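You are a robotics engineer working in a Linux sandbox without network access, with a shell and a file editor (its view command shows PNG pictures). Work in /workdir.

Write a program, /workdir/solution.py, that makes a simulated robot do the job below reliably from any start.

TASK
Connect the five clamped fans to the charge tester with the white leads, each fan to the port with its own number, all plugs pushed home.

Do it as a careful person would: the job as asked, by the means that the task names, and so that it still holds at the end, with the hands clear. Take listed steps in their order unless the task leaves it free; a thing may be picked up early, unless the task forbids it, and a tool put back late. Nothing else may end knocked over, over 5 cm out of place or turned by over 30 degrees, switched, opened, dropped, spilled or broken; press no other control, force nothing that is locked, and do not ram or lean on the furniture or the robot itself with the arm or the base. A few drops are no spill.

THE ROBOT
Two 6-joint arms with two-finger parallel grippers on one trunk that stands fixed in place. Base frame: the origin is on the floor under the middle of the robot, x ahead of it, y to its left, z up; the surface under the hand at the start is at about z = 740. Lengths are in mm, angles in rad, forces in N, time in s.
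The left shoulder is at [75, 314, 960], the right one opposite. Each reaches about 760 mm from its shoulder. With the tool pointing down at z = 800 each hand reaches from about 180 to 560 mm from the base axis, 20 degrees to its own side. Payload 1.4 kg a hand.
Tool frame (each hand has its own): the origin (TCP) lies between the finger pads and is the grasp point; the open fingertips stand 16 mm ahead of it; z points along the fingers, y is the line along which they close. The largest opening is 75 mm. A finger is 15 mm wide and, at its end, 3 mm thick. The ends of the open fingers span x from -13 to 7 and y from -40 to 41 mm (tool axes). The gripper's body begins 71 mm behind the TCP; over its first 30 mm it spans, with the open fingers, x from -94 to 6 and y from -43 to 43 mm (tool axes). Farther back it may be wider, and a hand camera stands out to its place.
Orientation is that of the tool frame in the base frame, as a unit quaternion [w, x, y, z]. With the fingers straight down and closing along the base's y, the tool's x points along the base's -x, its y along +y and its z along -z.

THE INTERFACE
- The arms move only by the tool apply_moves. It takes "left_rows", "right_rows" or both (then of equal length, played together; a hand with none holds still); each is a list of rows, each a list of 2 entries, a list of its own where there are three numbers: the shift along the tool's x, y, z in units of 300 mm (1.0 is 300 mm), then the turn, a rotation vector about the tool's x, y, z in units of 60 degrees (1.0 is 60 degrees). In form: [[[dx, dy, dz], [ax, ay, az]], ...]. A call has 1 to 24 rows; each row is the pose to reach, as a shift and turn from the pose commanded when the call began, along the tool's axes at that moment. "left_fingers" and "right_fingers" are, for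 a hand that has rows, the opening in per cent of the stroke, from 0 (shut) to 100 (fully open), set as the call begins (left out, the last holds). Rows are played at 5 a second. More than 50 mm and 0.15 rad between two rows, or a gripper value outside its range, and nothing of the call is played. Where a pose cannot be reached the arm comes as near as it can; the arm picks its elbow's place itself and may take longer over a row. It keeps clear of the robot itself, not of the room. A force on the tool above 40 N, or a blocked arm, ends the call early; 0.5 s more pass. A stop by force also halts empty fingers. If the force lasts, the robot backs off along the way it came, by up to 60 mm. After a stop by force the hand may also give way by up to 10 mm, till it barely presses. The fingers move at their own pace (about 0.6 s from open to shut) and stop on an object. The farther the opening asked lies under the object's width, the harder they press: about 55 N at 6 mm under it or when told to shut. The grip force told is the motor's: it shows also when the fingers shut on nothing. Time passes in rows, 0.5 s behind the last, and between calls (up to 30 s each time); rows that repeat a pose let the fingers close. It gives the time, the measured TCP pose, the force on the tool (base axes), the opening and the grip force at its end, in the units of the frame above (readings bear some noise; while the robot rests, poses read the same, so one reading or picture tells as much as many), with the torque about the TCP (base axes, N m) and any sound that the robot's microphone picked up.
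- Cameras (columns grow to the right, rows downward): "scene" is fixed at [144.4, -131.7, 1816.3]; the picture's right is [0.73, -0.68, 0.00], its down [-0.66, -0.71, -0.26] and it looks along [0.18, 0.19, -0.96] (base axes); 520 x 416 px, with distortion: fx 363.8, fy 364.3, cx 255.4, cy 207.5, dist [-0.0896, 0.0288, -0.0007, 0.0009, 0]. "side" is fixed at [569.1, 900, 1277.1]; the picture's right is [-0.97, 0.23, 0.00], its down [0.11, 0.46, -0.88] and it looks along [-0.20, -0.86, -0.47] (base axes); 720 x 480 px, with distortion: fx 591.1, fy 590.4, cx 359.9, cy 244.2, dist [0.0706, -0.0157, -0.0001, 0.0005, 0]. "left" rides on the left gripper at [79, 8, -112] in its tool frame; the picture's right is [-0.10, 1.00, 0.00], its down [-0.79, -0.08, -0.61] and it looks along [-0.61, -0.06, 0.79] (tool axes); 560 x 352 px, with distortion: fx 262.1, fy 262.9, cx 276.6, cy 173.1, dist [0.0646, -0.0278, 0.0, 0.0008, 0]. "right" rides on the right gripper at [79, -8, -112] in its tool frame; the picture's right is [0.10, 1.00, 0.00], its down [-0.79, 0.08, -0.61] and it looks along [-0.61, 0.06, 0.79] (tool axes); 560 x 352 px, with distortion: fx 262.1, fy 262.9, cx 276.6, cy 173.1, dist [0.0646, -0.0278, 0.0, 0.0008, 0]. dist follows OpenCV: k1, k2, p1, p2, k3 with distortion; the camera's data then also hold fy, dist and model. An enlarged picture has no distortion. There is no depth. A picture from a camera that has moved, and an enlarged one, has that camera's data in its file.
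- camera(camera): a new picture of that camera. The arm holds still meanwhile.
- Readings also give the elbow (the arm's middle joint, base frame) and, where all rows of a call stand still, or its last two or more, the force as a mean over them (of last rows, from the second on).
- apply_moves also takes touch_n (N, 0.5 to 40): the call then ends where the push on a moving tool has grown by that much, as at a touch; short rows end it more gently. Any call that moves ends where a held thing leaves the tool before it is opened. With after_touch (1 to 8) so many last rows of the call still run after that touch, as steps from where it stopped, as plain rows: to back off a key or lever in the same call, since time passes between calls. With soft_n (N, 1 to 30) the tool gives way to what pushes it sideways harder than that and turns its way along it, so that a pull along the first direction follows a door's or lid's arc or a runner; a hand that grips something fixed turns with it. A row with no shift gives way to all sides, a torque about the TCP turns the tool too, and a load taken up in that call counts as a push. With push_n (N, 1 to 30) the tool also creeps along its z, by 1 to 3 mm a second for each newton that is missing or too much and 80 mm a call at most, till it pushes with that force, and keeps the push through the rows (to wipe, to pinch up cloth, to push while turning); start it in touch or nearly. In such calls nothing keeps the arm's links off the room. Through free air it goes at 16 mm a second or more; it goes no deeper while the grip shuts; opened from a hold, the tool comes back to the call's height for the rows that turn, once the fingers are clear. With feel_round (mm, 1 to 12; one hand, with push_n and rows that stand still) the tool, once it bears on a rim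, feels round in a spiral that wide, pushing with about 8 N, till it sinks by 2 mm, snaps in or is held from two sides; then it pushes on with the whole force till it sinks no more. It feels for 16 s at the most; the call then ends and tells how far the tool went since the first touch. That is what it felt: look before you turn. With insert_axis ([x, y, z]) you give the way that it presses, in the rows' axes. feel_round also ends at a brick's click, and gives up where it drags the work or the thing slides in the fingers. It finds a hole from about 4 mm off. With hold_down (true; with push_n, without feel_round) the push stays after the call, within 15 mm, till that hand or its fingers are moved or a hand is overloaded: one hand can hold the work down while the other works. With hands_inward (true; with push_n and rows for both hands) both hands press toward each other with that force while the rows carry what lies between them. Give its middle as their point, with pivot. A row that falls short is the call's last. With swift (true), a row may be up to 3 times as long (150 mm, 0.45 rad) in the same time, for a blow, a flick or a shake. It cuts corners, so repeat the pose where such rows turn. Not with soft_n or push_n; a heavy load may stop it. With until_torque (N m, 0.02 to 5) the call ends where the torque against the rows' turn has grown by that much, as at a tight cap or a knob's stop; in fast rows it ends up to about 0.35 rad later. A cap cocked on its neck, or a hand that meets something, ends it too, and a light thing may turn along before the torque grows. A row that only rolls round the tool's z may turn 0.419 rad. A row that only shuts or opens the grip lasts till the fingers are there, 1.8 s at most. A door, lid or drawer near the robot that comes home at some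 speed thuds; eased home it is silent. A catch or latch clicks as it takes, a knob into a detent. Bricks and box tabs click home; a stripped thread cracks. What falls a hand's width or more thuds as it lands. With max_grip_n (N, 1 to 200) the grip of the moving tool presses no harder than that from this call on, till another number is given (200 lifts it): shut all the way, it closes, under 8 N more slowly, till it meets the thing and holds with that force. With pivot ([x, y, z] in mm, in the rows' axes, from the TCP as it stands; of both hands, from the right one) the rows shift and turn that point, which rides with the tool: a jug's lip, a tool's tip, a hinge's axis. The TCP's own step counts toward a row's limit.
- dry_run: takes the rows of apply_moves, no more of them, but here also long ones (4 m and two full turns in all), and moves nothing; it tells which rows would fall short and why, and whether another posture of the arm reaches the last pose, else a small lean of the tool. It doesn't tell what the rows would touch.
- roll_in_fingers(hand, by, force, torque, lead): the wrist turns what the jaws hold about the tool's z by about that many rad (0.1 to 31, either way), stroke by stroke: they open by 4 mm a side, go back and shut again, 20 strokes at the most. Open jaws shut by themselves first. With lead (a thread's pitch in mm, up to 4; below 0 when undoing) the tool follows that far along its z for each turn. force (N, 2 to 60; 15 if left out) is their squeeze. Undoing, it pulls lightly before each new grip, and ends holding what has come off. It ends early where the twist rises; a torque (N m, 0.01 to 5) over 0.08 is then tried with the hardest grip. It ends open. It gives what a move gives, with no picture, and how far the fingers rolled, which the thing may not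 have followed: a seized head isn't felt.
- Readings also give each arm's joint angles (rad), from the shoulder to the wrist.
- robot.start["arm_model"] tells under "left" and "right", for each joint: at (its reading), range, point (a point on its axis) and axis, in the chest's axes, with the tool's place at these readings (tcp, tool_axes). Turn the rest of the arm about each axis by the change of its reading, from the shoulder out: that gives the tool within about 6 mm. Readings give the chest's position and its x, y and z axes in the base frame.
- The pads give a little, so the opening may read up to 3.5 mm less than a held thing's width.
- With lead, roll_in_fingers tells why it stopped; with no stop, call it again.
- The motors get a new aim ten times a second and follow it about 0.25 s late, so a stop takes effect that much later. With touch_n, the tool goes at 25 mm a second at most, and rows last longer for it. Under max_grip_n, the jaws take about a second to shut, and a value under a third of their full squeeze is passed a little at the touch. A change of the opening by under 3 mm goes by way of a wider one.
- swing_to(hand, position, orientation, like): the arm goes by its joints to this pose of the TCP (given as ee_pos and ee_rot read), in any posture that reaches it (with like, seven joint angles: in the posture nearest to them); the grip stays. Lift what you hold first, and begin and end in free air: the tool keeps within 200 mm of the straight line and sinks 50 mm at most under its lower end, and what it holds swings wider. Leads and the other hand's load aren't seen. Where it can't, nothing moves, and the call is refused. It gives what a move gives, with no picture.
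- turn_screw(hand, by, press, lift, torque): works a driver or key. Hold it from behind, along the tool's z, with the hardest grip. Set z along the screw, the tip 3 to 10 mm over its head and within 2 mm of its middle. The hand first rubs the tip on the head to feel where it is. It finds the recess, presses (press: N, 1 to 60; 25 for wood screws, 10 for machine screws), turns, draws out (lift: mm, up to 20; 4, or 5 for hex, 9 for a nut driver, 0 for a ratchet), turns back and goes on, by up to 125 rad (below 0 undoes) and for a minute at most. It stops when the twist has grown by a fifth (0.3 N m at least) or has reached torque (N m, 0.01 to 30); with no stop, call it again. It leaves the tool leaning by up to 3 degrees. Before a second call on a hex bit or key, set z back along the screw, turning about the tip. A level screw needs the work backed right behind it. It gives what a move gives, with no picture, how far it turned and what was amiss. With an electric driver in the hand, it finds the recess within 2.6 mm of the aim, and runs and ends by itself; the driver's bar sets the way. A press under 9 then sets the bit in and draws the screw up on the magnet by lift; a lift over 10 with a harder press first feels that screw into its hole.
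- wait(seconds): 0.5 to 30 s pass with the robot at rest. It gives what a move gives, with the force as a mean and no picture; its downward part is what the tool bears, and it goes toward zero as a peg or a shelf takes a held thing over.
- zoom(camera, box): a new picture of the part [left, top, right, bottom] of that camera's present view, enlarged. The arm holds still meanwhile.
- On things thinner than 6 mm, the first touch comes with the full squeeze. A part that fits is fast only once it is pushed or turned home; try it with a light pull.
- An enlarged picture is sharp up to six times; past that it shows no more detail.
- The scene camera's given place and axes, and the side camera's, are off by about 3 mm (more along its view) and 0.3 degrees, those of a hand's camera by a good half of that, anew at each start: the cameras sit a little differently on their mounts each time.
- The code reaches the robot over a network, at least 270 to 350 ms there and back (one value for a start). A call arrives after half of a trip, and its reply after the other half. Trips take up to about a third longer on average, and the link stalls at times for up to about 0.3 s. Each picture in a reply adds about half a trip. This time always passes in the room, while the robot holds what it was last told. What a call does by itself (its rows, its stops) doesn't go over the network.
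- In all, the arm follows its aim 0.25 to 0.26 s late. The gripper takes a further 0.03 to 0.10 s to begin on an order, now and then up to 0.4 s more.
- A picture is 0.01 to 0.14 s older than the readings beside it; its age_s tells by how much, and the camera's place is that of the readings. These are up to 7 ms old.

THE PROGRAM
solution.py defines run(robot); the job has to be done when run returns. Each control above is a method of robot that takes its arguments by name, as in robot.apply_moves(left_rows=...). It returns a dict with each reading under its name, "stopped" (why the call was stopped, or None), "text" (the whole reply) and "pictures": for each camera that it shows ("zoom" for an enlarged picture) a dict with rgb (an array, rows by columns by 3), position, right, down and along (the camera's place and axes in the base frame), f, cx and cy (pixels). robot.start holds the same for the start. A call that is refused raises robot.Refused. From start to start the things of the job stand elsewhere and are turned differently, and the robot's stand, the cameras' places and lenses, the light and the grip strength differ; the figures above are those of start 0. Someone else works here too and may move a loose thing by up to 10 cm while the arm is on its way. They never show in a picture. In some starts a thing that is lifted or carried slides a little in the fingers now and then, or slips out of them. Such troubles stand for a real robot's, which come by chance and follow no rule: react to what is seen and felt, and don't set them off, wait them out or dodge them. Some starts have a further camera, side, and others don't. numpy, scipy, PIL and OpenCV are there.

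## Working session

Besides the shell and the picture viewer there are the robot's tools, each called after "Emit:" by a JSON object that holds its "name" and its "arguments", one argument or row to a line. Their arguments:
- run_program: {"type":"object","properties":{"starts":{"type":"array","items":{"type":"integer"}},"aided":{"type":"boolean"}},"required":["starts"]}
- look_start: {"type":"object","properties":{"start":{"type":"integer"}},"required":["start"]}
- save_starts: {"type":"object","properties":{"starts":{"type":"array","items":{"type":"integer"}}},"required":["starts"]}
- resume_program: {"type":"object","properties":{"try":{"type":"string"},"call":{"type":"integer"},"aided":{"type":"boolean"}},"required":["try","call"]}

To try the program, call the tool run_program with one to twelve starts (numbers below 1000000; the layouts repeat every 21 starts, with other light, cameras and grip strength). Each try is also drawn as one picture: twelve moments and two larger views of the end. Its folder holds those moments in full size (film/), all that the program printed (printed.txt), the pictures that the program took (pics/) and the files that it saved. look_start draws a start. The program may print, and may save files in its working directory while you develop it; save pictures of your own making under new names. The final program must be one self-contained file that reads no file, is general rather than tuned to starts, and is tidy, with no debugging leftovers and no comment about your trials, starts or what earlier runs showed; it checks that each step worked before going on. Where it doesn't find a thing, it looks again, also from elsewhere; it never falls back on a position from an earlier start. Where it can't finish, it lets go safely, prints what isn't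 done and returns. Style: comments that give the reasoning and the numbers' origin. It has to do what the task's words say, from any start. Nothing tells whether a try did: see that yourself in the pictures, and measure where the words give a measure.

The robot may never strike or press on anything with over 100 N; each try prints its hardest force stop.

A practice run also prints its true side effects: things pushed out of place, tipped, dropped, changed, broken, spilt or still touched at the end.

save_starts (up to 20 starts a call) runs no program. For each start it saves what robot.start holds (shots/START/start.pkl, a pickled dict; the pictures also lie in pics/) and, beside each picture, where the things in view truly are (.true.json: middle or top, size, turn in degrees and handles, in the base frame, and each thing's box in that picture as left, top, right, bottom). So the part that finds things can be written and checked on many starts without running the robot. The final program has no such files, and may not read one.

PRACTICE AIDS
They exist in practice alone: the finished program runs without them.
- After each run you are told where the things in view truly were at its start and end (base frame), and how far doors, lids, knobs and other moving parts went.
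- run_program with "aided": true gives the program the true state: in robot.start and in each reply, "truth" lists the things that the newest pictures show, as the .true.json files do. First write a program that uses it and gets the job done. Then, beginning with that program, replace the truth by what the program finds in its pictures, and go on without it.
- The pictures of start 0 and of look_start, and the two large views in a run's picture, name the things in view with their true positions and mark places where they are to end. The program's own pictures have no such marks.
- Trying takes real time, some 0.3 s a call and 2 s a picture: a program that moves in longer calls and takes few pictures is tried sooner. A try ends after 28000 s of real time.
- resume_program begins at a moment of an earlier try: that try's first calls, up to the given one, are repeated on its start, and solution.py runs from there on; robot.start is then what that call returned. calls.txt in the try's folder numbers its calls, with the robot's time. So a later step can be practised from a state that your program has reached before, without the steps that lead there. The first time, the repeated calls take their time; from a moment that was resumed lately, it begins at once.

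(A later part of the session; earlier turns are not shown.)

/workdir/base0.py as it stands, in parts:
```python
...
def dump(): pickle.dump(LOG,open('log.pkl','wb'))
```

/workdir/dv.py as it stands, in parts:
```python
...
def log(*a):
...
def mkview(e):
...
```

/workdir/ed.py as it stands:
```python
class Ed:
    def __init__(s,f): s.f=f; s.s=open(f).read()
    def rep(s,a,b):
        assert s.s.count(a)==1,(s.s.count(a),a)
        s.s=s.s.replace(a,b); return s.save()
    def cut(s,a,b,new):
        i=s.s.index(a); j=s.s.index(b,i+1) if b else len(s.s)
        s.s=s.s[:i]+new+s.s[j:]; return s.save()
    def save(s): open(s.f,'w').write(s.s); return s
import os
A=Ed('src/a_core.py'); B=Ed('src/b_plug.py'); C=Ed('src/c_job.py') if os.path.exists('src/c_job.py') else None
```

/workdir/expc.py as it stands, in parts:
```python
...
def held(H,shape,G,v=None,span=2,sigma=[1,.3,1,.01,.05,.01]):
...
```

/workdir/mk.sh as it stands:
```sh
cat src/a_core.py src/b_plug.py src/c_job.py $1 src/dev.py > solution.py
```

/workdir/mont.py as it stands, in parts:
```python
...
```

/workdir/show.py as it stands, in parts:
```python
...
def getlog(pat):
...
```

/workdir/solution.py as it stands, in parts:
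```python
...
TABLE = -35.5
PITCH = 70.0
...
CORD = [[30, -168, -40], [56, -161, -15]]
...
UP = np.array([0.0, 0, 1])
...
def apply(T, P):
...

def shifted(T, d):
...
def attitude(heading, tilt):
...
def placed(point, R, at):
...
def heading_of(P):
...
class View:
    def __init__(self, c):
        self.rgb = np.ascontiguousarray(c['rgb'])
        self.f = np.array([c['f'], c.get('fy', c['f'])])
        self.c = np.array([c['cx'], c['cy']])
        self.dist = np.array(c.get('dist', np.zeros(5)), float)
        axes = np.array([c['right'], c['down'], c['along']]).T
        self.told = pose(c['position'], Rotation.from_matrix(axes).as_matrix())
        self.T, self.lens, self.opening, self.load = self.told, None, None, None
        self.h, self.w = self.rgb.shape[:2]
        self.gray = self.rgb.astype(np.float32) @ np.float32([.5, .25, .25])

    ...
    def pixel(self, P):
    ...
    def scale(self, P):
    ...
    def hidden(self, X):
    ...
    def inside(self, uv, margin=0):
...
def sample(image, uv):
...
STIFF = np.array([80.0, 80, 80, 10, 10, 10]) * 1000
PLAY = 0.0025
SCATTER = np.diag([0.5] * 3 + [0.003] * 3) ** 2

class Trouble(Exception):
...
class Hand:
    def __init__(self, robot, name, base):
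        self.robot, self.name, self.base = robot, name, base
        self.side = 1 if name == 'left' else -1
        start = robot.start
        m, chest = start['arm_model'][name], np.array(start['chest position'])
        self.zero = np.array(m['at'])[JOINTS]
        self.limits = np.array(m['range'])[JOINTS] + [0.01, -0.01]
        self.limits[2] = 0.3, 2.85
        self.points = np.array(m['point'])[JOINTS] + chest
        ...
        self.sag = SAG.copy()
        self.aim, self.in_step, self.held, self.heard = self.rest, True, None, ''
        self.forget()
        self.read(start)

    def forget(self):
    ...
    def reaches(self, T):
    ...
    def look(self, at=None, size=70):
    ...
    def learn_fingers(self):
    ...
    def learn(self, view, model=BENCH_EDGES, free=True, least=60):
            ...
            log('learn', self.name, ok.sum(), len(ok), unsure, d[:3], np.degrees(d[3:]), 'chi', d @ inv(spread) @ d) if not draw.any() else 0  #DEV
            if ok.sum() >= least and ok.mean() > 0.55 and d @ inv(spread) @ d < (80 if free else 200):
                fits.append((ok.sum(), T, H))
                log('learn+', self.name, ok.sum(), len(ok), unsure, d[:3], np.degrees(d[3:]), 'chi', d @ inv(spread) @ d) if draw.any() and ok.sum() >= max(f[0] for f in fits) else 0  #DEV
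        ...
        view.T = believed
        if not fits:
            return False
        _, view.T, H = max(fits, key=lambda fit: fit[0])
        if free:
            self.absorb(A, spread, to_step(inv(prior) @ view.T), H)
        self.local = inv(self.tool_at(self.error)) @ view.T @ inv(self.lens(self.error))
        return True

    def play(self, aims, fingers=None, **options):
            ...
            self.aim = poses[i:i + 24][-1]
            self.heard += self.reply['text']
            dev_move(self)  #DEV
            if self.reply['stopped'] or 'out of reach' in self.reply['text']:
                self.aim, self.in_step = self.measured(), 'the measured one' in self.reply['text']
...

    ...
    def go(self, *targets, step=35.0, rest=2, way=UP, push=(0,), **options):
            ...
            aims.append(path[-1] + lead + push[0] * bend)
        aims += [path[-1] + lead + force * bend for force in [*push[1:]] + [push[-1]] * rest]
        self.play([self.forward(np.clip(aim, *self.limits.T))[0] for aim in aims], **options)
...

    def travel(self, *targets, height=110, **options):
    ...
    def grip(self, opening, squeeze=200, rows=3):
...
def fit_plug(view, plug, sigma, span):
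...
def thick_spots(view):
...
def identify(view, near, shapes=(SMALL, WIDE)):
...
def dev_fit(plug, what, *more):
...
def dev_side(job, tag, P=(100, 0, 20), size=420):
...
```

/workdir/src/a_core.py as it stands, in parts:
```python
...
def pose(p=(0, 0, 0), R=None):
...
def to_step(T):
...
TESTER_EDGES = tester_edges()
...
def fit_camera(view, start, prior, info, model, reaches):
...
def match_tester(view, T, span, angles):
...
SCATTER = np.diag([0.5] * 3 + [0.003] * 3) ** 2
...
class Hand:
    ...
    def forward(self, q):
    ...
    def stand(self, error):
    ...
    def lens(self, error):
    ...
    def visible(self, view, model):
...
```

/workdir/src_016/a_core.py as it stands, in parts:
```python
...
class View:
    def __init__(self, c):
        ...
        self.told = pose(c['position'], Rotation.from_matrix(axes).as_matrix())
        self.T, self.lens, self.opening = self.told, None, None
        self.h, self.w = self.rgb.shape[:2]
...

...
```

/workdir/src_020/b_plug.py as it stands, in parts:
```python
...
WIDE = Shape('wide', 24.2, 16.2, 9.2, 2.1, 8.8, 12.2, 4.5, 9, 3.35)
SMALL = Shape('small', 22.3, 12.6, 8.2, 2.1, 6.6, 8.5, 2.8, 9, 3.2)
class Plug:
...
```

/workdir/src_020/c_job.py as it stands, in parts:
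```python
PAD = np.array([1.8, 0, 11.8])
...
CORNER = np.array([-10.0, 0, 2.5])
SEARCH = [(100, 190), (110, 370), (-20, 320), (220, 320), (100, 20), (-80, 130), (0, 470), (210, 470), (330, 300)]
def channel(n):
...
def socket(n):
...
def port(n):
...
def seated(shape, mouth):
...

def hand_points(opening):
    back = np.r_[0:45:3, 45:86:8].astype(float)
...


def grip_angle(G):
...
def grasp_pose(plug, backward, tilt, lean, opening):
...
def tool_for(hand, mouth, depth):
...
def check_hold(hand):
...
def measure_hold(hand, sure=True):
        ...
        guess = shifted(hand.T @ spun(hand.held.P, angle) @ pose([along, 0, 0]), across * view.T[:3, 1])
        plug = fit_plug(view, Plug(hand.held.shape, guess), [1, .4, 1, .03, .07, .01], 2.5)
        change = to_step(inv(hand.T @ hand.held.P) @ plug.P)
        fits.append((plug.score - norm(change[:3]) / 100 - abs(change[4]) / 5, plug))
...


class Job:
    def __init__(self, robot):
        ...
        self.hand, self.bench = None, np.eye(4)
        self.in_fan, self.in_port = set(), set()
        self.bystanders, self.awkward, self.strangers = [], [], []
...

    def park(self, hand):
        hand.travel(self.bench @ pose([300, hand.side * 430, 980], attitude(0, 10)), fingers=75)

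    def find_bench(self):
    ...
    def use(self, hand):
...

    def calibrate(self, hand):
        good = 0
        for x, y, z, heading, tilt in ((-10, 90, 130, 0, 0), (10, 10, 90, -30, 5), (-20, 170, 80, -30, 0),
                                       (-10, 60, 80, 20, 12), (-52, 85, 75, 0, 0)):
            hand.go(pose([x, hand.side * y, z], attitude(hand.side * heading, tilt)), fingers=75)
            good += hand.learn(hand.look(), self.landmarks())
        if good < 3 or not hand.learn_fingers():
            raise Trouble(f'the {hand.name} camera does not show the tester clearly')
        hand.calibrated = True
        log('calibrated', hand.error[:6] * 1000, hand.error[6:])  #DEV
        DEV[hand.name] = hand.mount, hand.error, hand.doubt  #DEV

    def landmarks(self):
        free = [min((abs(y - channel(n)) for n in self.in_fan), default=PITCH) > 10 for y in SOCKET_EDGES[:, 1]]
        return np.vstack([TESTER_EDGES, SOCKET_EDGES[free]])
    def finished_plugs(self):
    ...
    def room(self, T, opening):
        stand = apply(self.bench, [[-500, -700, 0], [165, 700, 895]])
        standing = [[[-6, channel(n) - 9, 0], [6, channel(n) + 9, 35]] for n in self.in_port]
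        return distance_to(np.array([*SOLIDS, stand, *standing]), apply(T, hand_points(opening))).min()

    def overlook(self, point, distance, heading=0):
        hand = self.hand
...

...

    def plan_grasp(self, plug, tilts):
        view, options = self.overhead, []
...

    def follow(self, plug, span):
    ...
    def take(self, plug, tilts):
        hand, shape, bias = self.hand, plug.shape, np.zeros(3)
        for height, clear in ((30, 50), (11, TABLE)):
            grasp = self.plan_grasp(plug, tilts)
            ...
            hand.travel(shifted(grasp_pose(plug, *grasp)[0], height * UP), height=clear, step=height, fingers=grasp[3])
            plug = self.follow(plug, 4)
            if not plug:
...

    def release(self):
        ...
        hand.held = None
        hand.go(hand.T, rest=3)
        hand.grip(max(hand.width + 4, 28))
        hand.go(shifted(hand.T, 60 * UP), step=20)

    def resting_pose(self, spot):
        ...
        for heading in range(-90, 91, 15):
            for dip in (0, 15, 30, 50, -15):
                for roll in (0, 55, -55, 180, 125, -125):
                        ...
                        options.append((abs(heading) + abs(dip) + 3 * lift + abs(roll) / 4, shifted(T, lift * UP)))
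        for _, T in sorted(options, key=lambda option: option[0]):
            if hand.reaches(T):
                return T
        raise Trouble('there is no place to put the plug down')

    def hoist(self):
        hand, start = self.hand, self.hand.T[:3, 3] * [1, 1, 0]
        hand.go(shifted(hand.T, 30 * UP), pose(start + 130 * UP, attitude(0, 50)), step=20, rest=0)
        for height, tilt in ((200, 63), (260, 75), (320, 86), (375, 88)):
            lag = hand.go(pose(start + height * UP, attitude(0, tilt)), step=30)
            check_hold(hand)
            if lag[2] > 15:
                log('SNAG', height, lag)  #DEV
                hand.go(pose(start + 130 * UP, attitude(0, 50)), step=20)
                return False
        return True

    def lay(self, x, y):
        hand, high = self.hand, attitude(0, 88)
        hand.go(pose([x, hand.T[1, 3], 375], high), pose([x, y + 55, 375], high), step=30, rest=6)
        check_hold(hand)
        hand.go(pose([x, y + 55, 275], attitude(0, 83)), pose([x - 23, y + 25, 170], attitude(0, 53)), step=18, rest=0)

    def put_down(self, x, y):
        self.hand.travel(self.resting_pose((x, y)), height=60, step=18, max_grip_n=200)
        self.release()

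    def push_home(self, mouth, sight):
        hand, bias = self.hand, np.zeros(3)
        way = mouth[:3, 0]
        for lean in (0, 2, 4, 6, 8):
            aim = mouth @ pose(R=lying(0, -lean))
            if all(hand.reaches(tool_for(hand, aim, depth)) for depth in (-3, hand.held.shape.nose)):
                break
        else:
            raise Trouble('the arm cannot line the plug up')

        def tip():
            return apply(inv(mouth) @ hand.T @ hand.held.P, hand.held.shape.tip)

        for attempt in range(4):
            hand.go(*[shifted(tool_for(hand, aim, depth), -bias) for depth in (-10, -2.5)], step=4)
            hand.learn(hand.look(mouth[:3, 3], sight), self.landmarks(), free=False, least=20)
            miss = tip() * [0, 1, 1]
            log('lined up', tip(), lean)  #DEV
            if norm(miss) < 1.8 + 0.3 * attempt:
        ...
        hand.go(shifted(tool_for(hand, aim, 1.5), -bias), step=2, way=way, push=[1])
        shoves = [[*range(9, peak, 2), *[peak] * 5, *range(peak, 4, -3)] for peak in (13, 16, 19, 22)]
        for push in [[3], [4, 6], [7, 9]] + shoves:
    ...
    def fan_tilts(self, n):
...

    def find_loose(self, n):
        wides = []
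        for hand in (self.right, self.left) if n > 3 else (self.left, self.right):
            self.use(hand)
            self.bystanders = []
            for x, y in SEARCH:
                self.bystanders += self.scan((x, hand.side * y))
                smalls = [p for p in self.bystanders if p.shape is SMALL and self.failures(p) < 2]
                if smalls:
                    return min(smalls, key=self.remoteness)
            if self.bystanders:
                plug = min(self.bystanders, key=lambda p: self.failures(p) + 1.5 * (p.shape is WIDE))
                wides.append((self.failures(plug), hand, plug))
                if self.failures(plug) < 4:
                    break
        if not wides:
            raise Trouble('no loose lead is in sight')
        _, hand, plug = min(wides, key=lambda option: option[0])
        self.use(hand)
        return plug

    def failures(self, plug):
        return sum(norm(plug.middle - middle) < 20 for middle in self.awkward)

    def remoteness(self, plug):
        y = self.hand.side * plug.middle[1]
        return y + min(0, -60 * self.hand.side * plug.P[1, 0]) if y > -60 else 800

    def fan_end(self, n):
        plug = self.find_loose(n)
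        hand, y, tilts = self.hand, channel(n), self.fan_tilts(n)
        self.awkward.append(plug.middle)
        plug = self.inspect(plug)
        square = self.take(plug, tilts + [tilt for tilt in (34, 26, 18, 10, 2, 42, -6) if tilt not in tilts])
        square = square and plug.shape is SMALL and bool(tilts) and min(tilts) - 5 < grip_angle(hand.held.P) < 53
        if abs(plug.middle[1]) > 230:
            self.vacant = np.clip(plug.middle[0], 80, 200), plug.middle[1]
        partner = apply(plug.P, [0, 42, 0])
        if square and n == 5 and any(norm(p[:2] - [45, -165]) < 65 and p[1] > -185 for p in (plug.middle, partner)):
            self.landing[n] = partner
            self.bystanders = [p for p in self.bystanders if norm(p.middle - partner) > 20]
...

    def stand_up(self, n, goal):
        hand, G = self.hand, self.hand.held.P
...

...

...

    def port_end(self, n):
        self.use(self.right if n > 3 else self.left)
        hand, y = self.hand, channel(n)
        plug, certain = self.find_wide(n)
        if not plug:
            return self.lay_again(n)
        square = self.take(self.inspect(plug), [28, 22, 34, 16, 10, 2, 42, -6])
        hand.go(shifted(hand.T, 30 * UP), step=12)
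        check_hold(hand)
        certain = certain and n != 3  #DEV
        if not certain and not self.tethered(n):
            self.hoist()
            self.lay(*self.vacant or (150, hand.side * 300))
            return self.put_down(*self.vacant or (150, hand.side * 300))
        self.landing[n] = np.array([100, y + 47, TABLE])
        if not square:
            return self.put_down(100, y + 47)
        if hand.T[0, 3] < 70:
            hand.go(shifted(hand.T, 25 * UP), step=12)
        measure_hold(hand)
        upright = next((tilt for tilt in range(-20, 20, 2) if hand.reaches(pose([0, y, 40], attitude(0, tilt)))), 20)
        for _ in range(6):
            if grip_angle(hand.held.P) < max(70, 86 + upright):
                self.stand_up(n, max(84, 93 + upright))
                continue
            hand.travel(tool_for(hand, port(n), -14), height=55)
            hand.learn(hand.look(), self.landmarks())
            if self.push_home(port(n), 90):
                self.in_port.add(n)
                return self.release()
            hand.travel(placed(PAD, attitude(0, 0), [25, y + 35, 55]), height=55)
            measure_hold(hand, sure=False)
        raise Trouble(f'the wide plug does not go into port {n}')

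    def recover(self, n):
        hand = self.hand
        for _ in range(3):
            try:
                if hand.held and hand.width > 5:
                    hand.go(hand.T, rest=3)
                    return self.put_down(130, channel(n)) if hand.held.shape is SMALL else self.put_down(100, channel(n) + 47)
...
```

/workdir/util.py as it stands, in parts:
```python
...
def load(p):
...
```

```bash
cd /workdir; cat > t8.py <<'E'
from dv import *
from scipy.optimize import least_squares
import os
class R: pass
np.set_printoptions(precision=1)
data=pickle.load(open('poses.pkl','rb')) if os.path.exists('poses.pkl') else {}
for s,name in ((3,'right'),(3,'left'),(4,'right'),(4,'left'),(8,'right'),(9,'left'),(11,'right'),(2,'right'),(0,'right'),(5,'left')):
    r=R(); r.start=pickle.load(open('shots/%d/start.pkl'%s,'rb'))
    if (s,name) not in data:
        L,D=getlog('019_start%d'%s); h=Hand(r,name,D['B']); h.error=D[name][1]; obs=[]
        for e in L.values():
            if e['h']!=name or e['cam']['f']>300: continue
            v=mkview(e); h.held=Plug(dict(wide=WIDE,small=SMALL)[e['load'][0]],e['load'][1]) if e['load'] else None
            m=h.visible(v,TESTER_EDGES)
            if len(m)<130: continue
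            T,H,ok=max((fit_camera(v,T0,v.T,np.diag([.01]*3+[100]*3),m,(12,8,5,3,2,2)) for T0 in (v.T,match_tester(v,v.T,30,[0])[1])),key=lambda f:f[2].sum())
            if ok.mean()>.75: obs.append((e['q'],T,H,e['n']))
        data[s,name]=obs,D['B'],D[name][1]; pickle.dump(data,open('poses.pkl','wb'))
    obs,B,e0=data[s,name]; h=Hand(r,name,B)
    W=[np.linalg.cholesky(inv(inv(H+1e-6*np.eye(6))+SCATTER*2)).T for q,T,H,n in obs]
    def cam_(e,q,M):
        F=h.forward(q+e[:6])[0]
        if M==2: F[:3,3]=h.forward(q+e[:6]*[1,1,1,0,0,0])[0][:3,3]
        if M==4: F[:3,3]=h.forward(q)[0][:3,3]
        if M==3: F=F@pose(e[16:19])
        return h.stand(e)@F@h.lens(e)
    sig=np.r_[.012,.012,.02,.045,.035,.06,12,15,6,.005,[1.9]*3,[.003]*3,[15]*3]
    out=[]
    for M in (1,2,3):
        f=lambda e:np.r_[np.concatenate([w@to_step(inv(cam_(e*sig,o[0],M))@o[1]) for o,w in zip(obs[:40],W)]),e]
        x=least_squares(f,np.r_[e0[:16],0,0,0]/sig,max_nfev=8); e=x.x*sig
        out+=['M%d %.1f'%(M,2*x.cost/len(obs[:40])),-(B[:2,3]+e[6:8])]
    print(s,name[0],len(obs),*out,e[16:19],e[3:5]*1000)
print([norm(h.rest[:3,3]-p) for p in h.points])
E
time python3 t8.py | sed 's/  */ /g'
```

```text
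3 r 12 M1 9.7 [437.8 25.9] M2 16.7 [445.5 29.7] M3 7.6 [437.9 27.6] [ 0.5 5.4 -14.4] [49.2 -5.4]
3 l 16 M1 2.8 [437.7 18.3] M2 4.4 [441.2 15.5] M3 2.8 [437.7 18.1] [-0.2 -0.8 0.2] [33.8 12.6]
4 r 10 M1 4.9 [407.7 -27.4] M2 4.4 [403. -31.3] M3 4.6 [408.1 -26.5] [-1.2 2.7 -3.7] [-54.5 -2.3]
4 l 9 M1 3.9 [407.7 -33. ] M2 3.9 [399.6 -27.1] M3 3.6 [408.4 -33.3] [-2. -1.7 -3.6] [-57.2 -3.6]
8 r 10 M1 4.7 [406.8 21.7] M2 5.5 [403.3 16.9] M3 4.6 [406.8 21.6] [-0.4 -0.6 2. ] [-49.5 -17.5]
9 l 21 M1 4.8 [356.6 -35.1] M2 6.3 [353.5 -33.1] M3 4.2 [356.6 -34.2] [ 2.1 2.4 -8. ] [-61.4 5.8]
11 r 11 M1 5.0 [460.4 66.3] M2 4.5 [455.2 63.8] M3 4.5 [460.5 66.2] [ 0.9 0.6 -5.8] [-46.3 9.7]
2 r 10 M1 6.0 [386. -83.5] M2 6.8 [385.7 -81.1] M3 5.9 [385.9 -83.5] [ 1.8 -0.1 1. ] [25.5 17.7]
0 r 13 M1 3.4 [396. 19.2] M2 3.4 [395.3 19.9] M3 3.2 [396.3 19.3] [-1.5 1.3 -3.4] [ 2.3 14.9]
5 l 5 M1 2.6 [350. -24.6] M2 3.6 [346.2 -28.5] M3 2.4 [351.1 -24.7] [-2.6 0.4 -0.8] [-6.6 30.6]
[np.float64(278.7397531748925), np.float64(248.07148163382263), np.float64(300.8330766388563), np.float64(244.29559963290382), np.float64(184.22963930920557), np.float64(138.22391254772103)]
real	0m15.046s
user	0m14.920s
sys	0m0.222s
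```

```bash
cd /workdir
python3 - <<'E'
from ed import *
# ---- core
A.rep("""                fits.append((ok.sum(), T, H))""","""                fits.append((ok.sum(), ok.mean(), T, H))""")
A.rep("""        if not fits:
            return False
        _, view.T, H = max(fits, key=lambda fit: fit[0])""","""        if not fits:
            return 0.0
        _, share, view.T, H = max(fits, key=lambda fit: fit[0])""")
A.rep("""view.T @ inv(self.lens(self.error))
        return True""","""view.T @ inv(self.lens(self.error))
        return share""")
A.rep("ok.mean() > 0.55 and d @","ok.mean() > (0.72 if unsure > 10 else 0.55) and d @")
A.rep("self.aim, self.in_step, self.held, self.heard = self.rest, True, None, ''","self.aim, self.in_step, self.held = self.rest, True, None\n        self.heard, self.pops = '', 0")
A.rep("""            self.heard += self.reply['text']
""","""            self.heard += self.reply['text']
            self.pops += self.reply['text'].count('pop')
""")
A.rep("""        aims += [path[-1] + lead""","""        for aim, ahead in zip(aims, np.diff(path, axis=0)):
            aim += ahead * WRIST_LAG
        aims += [path[-1] + lead""")
A.rep("PLAY = 0.0025\n","WRIST_LAG = np.array([0, 0, 0, 0.6, 0.6, 0.6])\nPLAY = 0.0025\n")
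A.rep("self.T, self.lens, self.opening, self.load = self.told, None, None, None","self.T, self.lens, self.opening = self.told, None, None")
# ---- job
C.rep("""        plug = fit_plug(view, Plug(hand.held.shape, guess), [1, .4, 1, .03, .07, .01], 2.5)
        change = to_step(inv(hand.T @ hand.held.P) @ plug.P)""","""        plug = fit_plug(view, Plug(hand.held.shape, guess), [1 if sure else .3, .4, 1, .03, .07, .01], 2.5)
        change = to_step(inv(hand.T @ hand.held.P @ pose(CORNER)) @ plug.P @ pose(CORNER))""")
C.rep("""def hand_points(opening):""","""def gapes(view, mouth, size):
    patch = np.array([[0, y, z] for y in np.linspace(-.3, .3, 7) for z in (-.1, 0, .1)]) * size
    shifts = np.array([[0, y, z] for y in np.arange(-1.5, 2, .5) for z in np.arange(-1.5, 2, .5)])
    inner = sample(view.gray, view.pixel(apply(mouth, patch + shifts[:, None]))).mean(1).min()
    face = np.array([[0, y, z] for y in np.linspace(-1.8, 1.8, 60) for z in np.linspace(-1.5, 1.5, 30)]) * size
    dark, light = np.percentile(sample(view.gray, view.pixel(apply(mouth, face))[None]), [3, 70])
    log('gapes', inner / light, dark / light)  #DEV
    return inner < min(0.6 * light, dark + 0.3 * (light - dark))


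def hand_points(opening):""")
C.cut("        self.in_fan, self.in_port = set(), set()","    def park(","""        self.in_fan, self.in_port, self.unchecked = set(), set(), set()
        self.proud, self.landing = {}, {}
        self.bystanders, self.awkward, self.overhead = [], [], None
        self.steps = {n: [] for n in (5, 4, 3, 2, 1)}

    def hand_for(self, n):
        return self.right if n > 3 else self.left

""")
C.cut("    def calibrate(self, hand):","        hand.calibrated = True","""    def calibrate(self, hand):
        stations = [(-10, 90, 130, 0, 0), (10, 10, 90, -30, 5), (-20, 170, 80, -30, 0), (-10, 60, 80, 20, 12), (-52, 85, 75, 0, 0)]
        for first in (0, 3, 1):
            hand.forget()
            shares = []
            for x, y, z, heading, tilt in stations[first:] + stations[:first]:
                hand.go(pose([x, hand.side * y, z + 30 * bool(self.in_port)], attitude(hand.side * heading, tilt)), fingers=75)
                shares.append(hand.learn(hand.look(), self.landmarks()))
            log('NOTE shares' if min(shares) < .7 else 'shares', np.array(shares) * 100)  #DEV
            if np.median(shares) > 0.75 and hand.learn_fingers():
                break
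        else:
            raise Trouble(f'the {hand.name} camera does not show the tester clearly')
""")
C.rep("[6, channel(n) + 9, 35]] for","[6, channel(n) + 9, 60]] for")
C.cut("    def overlook(","    def plan_grasp(",'''    def view_from(self, poses, opening):
        hand = self.hand
        for T in poses:
            if self.room(T, opening) > 25 and hand.reaches(T):
                hand.travel(T, fingers=opening)
                view = hand.look()
                if not hand.learn(view, self.landmarks()):
                    hand.local = np.eye(4)
                    view.T = hand.T @ view.lens
                return view
        return None

    def scan(self, point, distance=280, heading=0):
        sight = self.hand.mount[:3, 3] * [1, 0, 1] + distance * np.array([-.342, 0, .94])
        angles = sorted(itertools.product((heading, heading / 2, 0), range(-10, 70, 5)), key=lambda a: a[1] - 0.5 * abs(a[0]))
        poses = [placed(sight, attitude(*a), [point[0], point[1], TABLE]) for a in dict.fromkeys(angles)]
        view, plugs = self.view_from([shifted(T, max(0, 45 - T[2, 3]) * UP) for T in poses], 30), []
        for spot in thick_spots(view) if view else []:
            x, y, _ = apply(inv(self.bench), spot)
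            gaps = [norm(view.pixel(spot) - view.pixel(p.middle)) / view.scale(p.middle) for p in self.finished_plugs() + plugs]
            if x > 180 and abs(y) < 600 and min(gaps, default=99) > 17:
                plugs += filter(None, [identify(view, spot)])
        log('scan', point, plugs)  #DEV
        return plugs

    def inspect(self, plug):
        heading = (heading_of(plug.P) + 90) % 180 - 90
        near = sorted(self.scan(plug.middle, 220, np.clip(heading, -50, 50)), key=lambda p: norm(p.middle - plug.middle))
        for middle in [p.middle for p in near if norm(p.middle - plug.middle) < 25] or [plug.middle]:
            self.overhead = self.hand.look(middle, 80)
            found = identify(self.overhead, middle)
            if found:
                if found.shape is not plug.shape: log('NOTE shape', plug, found)  #DEV
                return found
        raise Trouble(f'the {plug.shape.name} plug is not where it was seen')

    def examine(self, n):
        self.use(self.hand_for(n))
        hand, plug = self.hand, seated(SMALL, socket(n))
        if not self.view_from([pose([30 - 2.2 * tilt, channel(n), 130], attitude(0, tilt)) for tilt in range(10, 50, 5)], 75):
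            raise Trouble(f'the camera cannot get a view of lead {n}')
        log('examine', n, n in self.in_fan, n in self.in_port)  #DEV
        DEV['tag'] = 'exam'  #DEV
        if n in self.in_port and gapes(hand.look(port(n)[:3, 3], 60), port(n), [0, 14, 6.4]):
            self.in_port.remove(n)
            self.landing.pop(n, None)
            log('NOTE port empty', n)  #DEV
        view = hand.look(plug.middle, 70)
        DEV['tag'] = None  #DEV
        found = max((fit_plug(view, Plug(SMALL, shifted(plug.P, [-out, 0, 0])), [3, 1, .3, .02, .02, .03], 2)
                     for out in (0, 2.5, 5)), key=lambda fit: fit.score)
        dev_fit(found, 'seat', found.middle - plug.middle)  #DEV
        if gapes(view, socket(n), [0, 10, 3.6]) and found.score < 0.6:
            if n in self.in_fan: log('NOTE socket empty', n)  #DEV
            self.in_fan.discard(n)
        elif found.score > 0.6 and plug.middle[0] - found.middle[0] > 3:
            self.proud[n] = plug.middle[0] - found.middle[0]
            log('NOTE proud', n)  #DEV

''')
C.cut("        for height, clear in ((30, 50), (11, TABLE)):","            plug = self.follow(plug, 4)","""        for height in (30, 11):
            grasp = self.plan_grasp(plug, tilts)
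            log('take', plug, grasp)  #DEV
            T = shifted(grasp_pose(plug, *grasp)[0], height * UP)
            if height == 30 or norm(to_step(inv(hand.T) @ T)[3:]) > 0.2:
                hand.travel(shifted(T, max(0, 45 - T[2, 3]) * UP), height=50, fingers=grasp[3], rest=1)
            if norm(hand.go(T, step=12, fingers=grasp[3])) > 10:
                raise Trouble('something is in the way of the hand')
""")
C.rep("for dip in (0, 15, 30, 50, -15):","for dip in (0, 15, 30, 50, 70, 85, -15):")
C.cut("    def hoist(self):","    def push_home(",'''    def hoist(self):
        hand, start = self.hand, self.hand.T[:3, 3] * [1, 1, 0]
        hand.go(shifted(hand.T, 30 * UP), pose(start + 130 * UP, attitude(0, 50)), step=20, rest=0)
        for height, tilt in ((200, 63), (260, 75), (320, 86), (375, 88)):
            lag = hand.go(pose(start + height * UP, attitude(0, tilt)), step=30)
            check_hold(hand)
            if lag[2] > (55 if self.in_port and height < 375 else 15):
                log('SNAG', height, lag)  #DEV
                hand.go(pose(start + 130 * UP, attitude(0, 50)), step=20)
                return False
        return True

    def lay(self, n):
        hand, high = self.hand, attitude(0, 88)
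        repeats = self.steps[n].count(self.lay_again)
        x, y = np.array([135, channel(n)]) + [(0, 0), (10, 14), (-6, -12), (14, -4)][repeats % 4]
        under = y + 55 * (hand.held.shape is SMALL)
        hand.go(pose([x, hand.T[1, 3], 375], high), pose([x, under, 375], high), step=30, rest=6)
        check_hold(hand)
        hand.go(pose([x, under, 275], attitude(0, 83)), pose([x - 23, y + 25, 170], attitude(0, 53)), step=18, rest=0)
        self.landing[n] = np.array([x - 34, under - 4, TABLE])

    def bring_over(self, n):
        if self.hoist():
            self.lay(n)
        elif n == 5:
            self.landing[n] = np.mean(CORD, axis=0)
        else:
            raise Trouble('the lead is caught')

    def put_down(self, n):
        hand, y = self.hand, channel(n) + 47 * (self.hand.held.shape is WIDE)
        for spot in [(105, y), (125, y + 15)] + [(105, y + hand.side * PITCH * k) for k in range(1, 6)]:
            T = self.resting_pose(spot)
            if T is not None:
                hand.travel(T, height=60, step=18, max_grip_n=200)
                self.landing[n] = np.array([*spot, TABLE])
                self.awkward = [middle for middle in self.awkward if norm(middle[:2] - spot) > 80]
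                break
        self.release()

''')
C.rep("""        for _, T in sorted(options, key=lambda option: option[0]):
            if hand.reaches(T):
                return T
        raise Trouble('there is no place to put the plug down')
""","""        return next((T for _, T in sorted(options, key=lambda option: option[0]) if hand.reaches(T)), None)
""")
C.cut("        shoves = [[*range(9","        hand.go(hand.T, rest=3)\n        hand.go(shifted(hand.T, -16",'''        shoves = [[*range(7, peak, 2), *[peak] * 5, *range(peak, 5, -3), 5] for peak in (9, 13, 16, 19, 22)]
        for push in [[3], [4, 6]] + shoves:
            centring = mouth[:3, 1:3] @ np.clip(tip()[1:], -4, 4) * (0.4 / max(push) if max(push) < 9 else 0)
            try:
                hand.go(tool_for(hand, aim, max(tip()[0] + 2, 5)), step=2, way=way - centring, push=push)
            except Stopped:
                if not hand.in_step:
                    raise
            log('push', max(push), tip())  #DEV
            if 'snap' in hand.heard:
                return True
            check_hold(hand)
            if norm(tip()[1:]) > 5 or tip()[0] > hand.held.shape.nose + 5 or max(push) >= 9 and tip()[0] < 1.8:
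                break
''')
C.cut("    def find_loose(","    def stand_up(",'''    def find_loose(self, n):
        zone, options = np.array([105, channel(n) + 25]), []

        def effort(plug):
            away = norm(plug.middle[:2] - zone)
            failures = sum(norm(plug.middle - middle) < 20 for middle in self.awkward)
            beyond = away > 75 and self.hand.side * plug.middle[1] < -30
            return away - 350 * (away < 75) + 300 * (plug.shape is WIDE) + 170 * failures + 900 * beyond

        left_over = any(p.shape is SMALL and p.middle[1] < channel(5) for p in self.bystanders)
        for hand in (self.right, self.left) if n > 3 or n == 3 and left_over else (self.left, self.right):
            self.use(hand)
            self.bystanders = []
            for looks, spot in enumerate([zone] + [(x, hand.side * y) for x, y in SEARCH]):
                plugs = self.scan(spot) if hand.side * spot[1] > -80 else []
                self.bystanders += plugs
                options += [(effort(plug), hand, plug) for plug in plugs]
                if looks and any(option[0] < min(350 + 50 * looks, 800) for option in options):
                    break
            else:
                continue
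            break
        if not options:
            raise Trouble('no loose lead is in sight')
        _, hand, plug = min(options, key=lambda option: option[0])
        self.use(hand)
        return plug

    def fan_end(self, n):
        plug = self.find_loose(n)
        hand, tilts = self.hand, self.fan_tilts(n)
        self.awkward.append(plug.middle)
        plug = self.inspect(plug)
        square = self.take(plug, tilts + [tilt for tilt in (34, 26, 18, 10, 2, 42, -6) if tilt not in tilts])
        square = square and plug.shape is SMALL and bool(tilts) and min(tilts) - 5 < grip_angle(hand.held.P) < 53
        ends = plug.middle, apply(plug.P, [0, 42, 0])
        self.bystanders = [p for p in self.bystanders if min(norm(p.middle - end) for end in ends) > 20]
        if square and n == 5 and any(norm(end[:2] - [45, -165]) < 65 and end[1] > -185 for end in ends):
            self.landing[n] = ends[1]
            hand.go(shifted(hand.T, [5, 0, 45]), step=12)
        else:
            self.bring_over(n)
        if not square: log('NOTE not square')  #DEV
        self.enter_fan(n) if square else self.put_down(n)

    def enter_fan(self, n):
        hand, near = self.hand, tool_for(self.hand, socket(n), -25)
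        hand.go(shifted(near, [0, 10, 40]), shifted(near, 20 * UP), step=18)
        hand.learn(hand.look(), self.landmarks(), least=30)
        for offset in ([0, 0, 0.2], [0, 0, 0.8], [0, 1.2, 0], [0, -1.2, 0], [0, 0, -1.2]):
            mouth = shifted(socket(n), offset)
            hand.go(tool_for(hand, mouth, -60), step=12)
            measure_hold(hand)
            hand.go(tool_for(hand, mouth, -14), step=12)
            if self.push_home(mouth, 110):
                self.in_fan.add(n)
                return self.release()
        raise Trouble(f'the small plug does not go into fan {n}')

    def unplug(self, plug, T):
        hand, out = self.hand, -plug.P[:3, 0]
        hand.travel(shifted(T, [-15, 0, 40]), fingers=plug.shape.width + 14)
        hand.learn(hand.look(), self.landmarks(), least=20)
        hand.go(shifted(T, 20 * UP), T, step=8)
        hand.grip(0)
        hand.held = Plug(plug.shape, inv(T) @ plug.P)
        log('regripped', hand.width)  #DEV
        for pull in range(1, 16):
            pops = hand.pops
            hand.go(shifted(T, 12 * out), step=4, way=out, push=[pull] * 3 + [min(pull, 5)])
            hand.pops = pops
            log('pull', pull, hand.T[:3, 3] - T[:3, 3])  #DEV
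            check_hold(hand)
            if (hand.T[:3, 3] - T[:3, 3]) @ out > 11:
                return
        self.release()
        raise Trouble(f'the {plug.shape.name} plug does not come out')

    def out_of_fan(self, n):
        self.use(self.hand_for(n))
        plug = seated(SMALL, shifted(socket(n), [-self.proud.pop(n, 0), 0, 0]))
        T = grasp_pose(plug, False, (self.fan_tilts(n) + [34])[0], 0, 26)[0]
        self.unplug(plug, T)
        self.in_fan.discard(n)
        self.hand.go(shifted(T, [-60, 0, 10]), step=12)

    def seat_again(self, n):
        self.out_of_fan(n)
        self.enter_fan(n)

    def lay_again(self, n):
        self.out_of_fan(n)
        self.bring_over(n)
        self.enter_fan(n)

    def start_over(self, n):
        self.use(self.hand_for(n))
        plug = seated(WIDE, port(n))
        self.unplug(plug, placed(PAD, attitude(0, max(10, self.upright(n) + 2)), plug.middle))
        self.in_port.remove(n)
        self.bring_over(n)
        self.put_down(n)

    def upright(self, n):
        return next((tilt for tilt in range(-20, 20, 2) if self.hand.reaches(pose([0, channel(n), 40], attitude(0, tilt)))), 20)

    def find_wide(self, n):
        def doubt(plug):
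            away = norm(plug.middle - self.landing[n])
            alike = [other for other in self.bystanders if plug.P[:3, 0] @ other.P[:3, 0] > 0.97]
            unmoved = any(norm(plug.middle - other.middle) < 12 for other in alike)
            paired = any(other.shape is SMALL and norm(plug.middle - apply(other.P, [0, 42, 0])) < 20 for other in plugs)
            owned = any(norm(plug.middle - self.landing[m]) < away for m in (self.in_fan - self.in_port) & set(self.landing))
            return away + 100 * (unmoved + paired + owned + (plug.shape is SMALL))

        for offset, distance in (([0, 0, 0], 260), ([-50, 40, 0], 280), ([40, -60, 0], 280)):
            plugs = self.scan(self.landing[n] + offset, distance)
            if plugs and min(map(doubt, plugs)) < 125:
                plug = self.inspect(min(plugs, key=doubt))
                if plug.shape is WIDE:
                    return plug
        del self.landing[n]
        raise Trouble(f'the wide plug of lead {n} is not in sight')

''')
C.cut("    def port_end(",None,'''    def port_end(self, n):
        self.use(self.hand_for(n))
        hand = self.hand
        square = self.take(self.find_wide(n), [28, 22, 34, 16, 10, 2, 42, -6])
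        hand.go(shifted(hand.T, (55 if hand.T[0, 3] < 70 else 30) * UP), step=12)
        check_hold(hand)
        if not square:
            log('NOTE not square')  #DEV
            return self.put_down(n)
        measure_hold(hand)
        upright = self.upright(n)
        for _ in range(6):
            if grip_angle(hand.held.P) < max(70, 86 + upright):
                self.stand_up(n, max(84, 93 + upright))
                continue
            hand.travel(tool_for(hand, port(n), -14), height=55)
            hand.learn(hand.look(), self.landmarks())
            if self.push_home(port(n), 90):
                self.in_port.add(n)
                self.unchecked.add(n)
                return self.release()
            hand.travel(placed(PAD, attitude(0, 0), [25, channel(n) + 35, 55]), height=55)
            measure_hold(hand, sure=False)
        raise Trouble(f'the wide plug does not go into port {n}')

    def recover(self, n):
        hand = self.hand
        for _ in range(3):
            try:
                if hand.held and hand.width > 5:
                    hand.go(hand.T, rest=3)
                    return self.put_down(n)
                return self.release()
            except (Trouble, self.robot.Refused) as why:
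                log('recover', why)  #DEV
                hand.held = None

    def next_step(self, n):
        if n not in self.in_fan:
            return self.start_over if n in self.in_port else self.fan_end
        if n in self.in_port:
            return self.seat_again if n in self.proud else None
        if n in self.proud or n not in self.landing or self.steps[n][-2:] == [self.port_end] * 2:
            return self.lay_again
        return self.port_end

    def attempt(self, step, n):
        try:
            if step != self.examine: log('===', step.__name__, n)  #DEV
            step(n)
        except (Trouble, self.robot.Refused) as why:
            log('TROUBLE', why)  #DEV
            dev_side(self, 'trouble')  #DEV
            self.recover(n)
            if step != self.examine and n in self.in_fan | self.in_port:
                self.unchecked.add(n)
        if self.hand.pops:
            log('NOTE pop')  #DEV
            self.hand.pops = 0
            self.unchecked |= self.in_fan | self.in_port

    def work(self):
        surveyed = False
        while True:
            for n in sorted(self.unchecked, reverse=self.hand is self.right):
                self.attempt(self.examine, n)
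            self.unchecked = set()
            todo = [n for n, steps in self.steps.items() if self.next_step(n) and len(steps) < 16]
            if DEV['clock'] > 1700: return  #DEV
            if todo:
                n, surveyed = todo[0], False
                step = self.next_step(n)
                self.steps[n].append(step)
                if len(self.steps[n]) % 7 == 0:
                    self.hand_for(n).calibrated = False
                self.attempt(step, n)
            elif surveyed:
                return
            else:
                self.unchecked, surveyed = self.in_fan | self.in_port, True


def run(robot):
    job = Job(robot)
    job.find_bench()
    job.work()
    job.park(job.hand)
    print('fans', sorted(job.in_fan), 'ports', sorted(job.in_port))
    dev_side(job, 'end')  #DEV
''')
E
sh mk.sh; python3 -m pyflakes solution.py 2>/dev/null | head; python3 -c "import solution"; grep -n "overlook\|vacant\|failures\|remoteness" src/c_job.py
cat > t9.py <<'E'
from dv import *
import dv
R=[]; dv.log=lambda *a:R.append(a[1:])
for s in range(12):
    L,D=getlog('019_start%d'%s); done=set()
    for e in L.values():
        if e['tag']=='done' and e['h']=='right':
            v=mkview(e); done.add(5-len(done))
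            for n in (5,4,3):
                for k,m,sz in (('port',port(n),[0,14,6.4]),('sock',socket(n),[0,10,3.6])):
                    if v.inside(v.pixel(m[:3,3]),20) and not v.hidden(apply(inv(v.T),m[:3,3]+[[0,-15,0],[0,15,0]])).any():
                        g=gapes(v,m,sz); print(k,n in done,g,'%.2f %.2f'%R[-1])
E
python3 t9.py | sort | awk '{k=$1" "$2" "$3; a[k]=a[k]" "$4"/"$5} END{for(k in a) print k, a[k]}'
```

```text
403:            failures = sum(norm(plug.middle - middle) < 20 for middle in self.awkward)
405:            return away - 350 * (away < 75) + 300 * (plug.shape is WIDE) + 170 * failures + 900 * beyond
port False True  0.21/0.21 0.21/0.22 0.21/0.25 0.22/0.23 0.22/0.23 0.23/0.27 0.24/0.26 0.25/0.27 0.26/0.27 0.26/0.27 0.26/0.28 0.26/0.28 0.27/0.27 0.28/0.27 0.29/0.30 0.29/0.31 0.30/0.30 0.33/0.32 0.35/0.36 0.36/0.34 0.37/0.36 0.37/0.38 0.39/0.38 0.39/0.40 0.50/0.39 0.51/0.45 0.59/0.47
sock False True  0.34/0.41 0.42/0.50
port False False  0.61/0.42 0.63/0.43 0.65/0.40 0.70/0.40 0.99/0.29
sock True True  0.21/0.16
port True False  0.65/0.40 0.73/0.37 0.75/0.54 0.80/0.50 0.80/0.52 0.82/0.46 0.82/0.51 0.83/0.31 0.85/0.34 0.87/0.51 0.87/0.53 0.88/0.33 0.90/0.34 0.92/0.32 0.93/0.33 0.93/0.33 0.93/0.38 0.94/0.37 0.94/0.38 0.94/0.40 0.95/0.41 0.97/0.40 0.98/0.36 0.98/0.40 0.99/0.40 1.00/0.36 1.00/0.37 1.01/0.39 1.07/0.26 1.10/0.30 1.15/0.29
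sock True False  0.98/0.80 1.06/0.79 1.11/0.79 1.28/0.67 1.29/0.65 1.30/0.71 1.31/0.61 1.33/0.70 1.36/0.62 1.37/0.60 1.39/0.64 1.39/0.67 1.39/0.68 1.42/0.64 1.44/0.61 1.44/0.61 1.46/0.63 1.54/0.66 1.57/0.56 1.71/0.61
```

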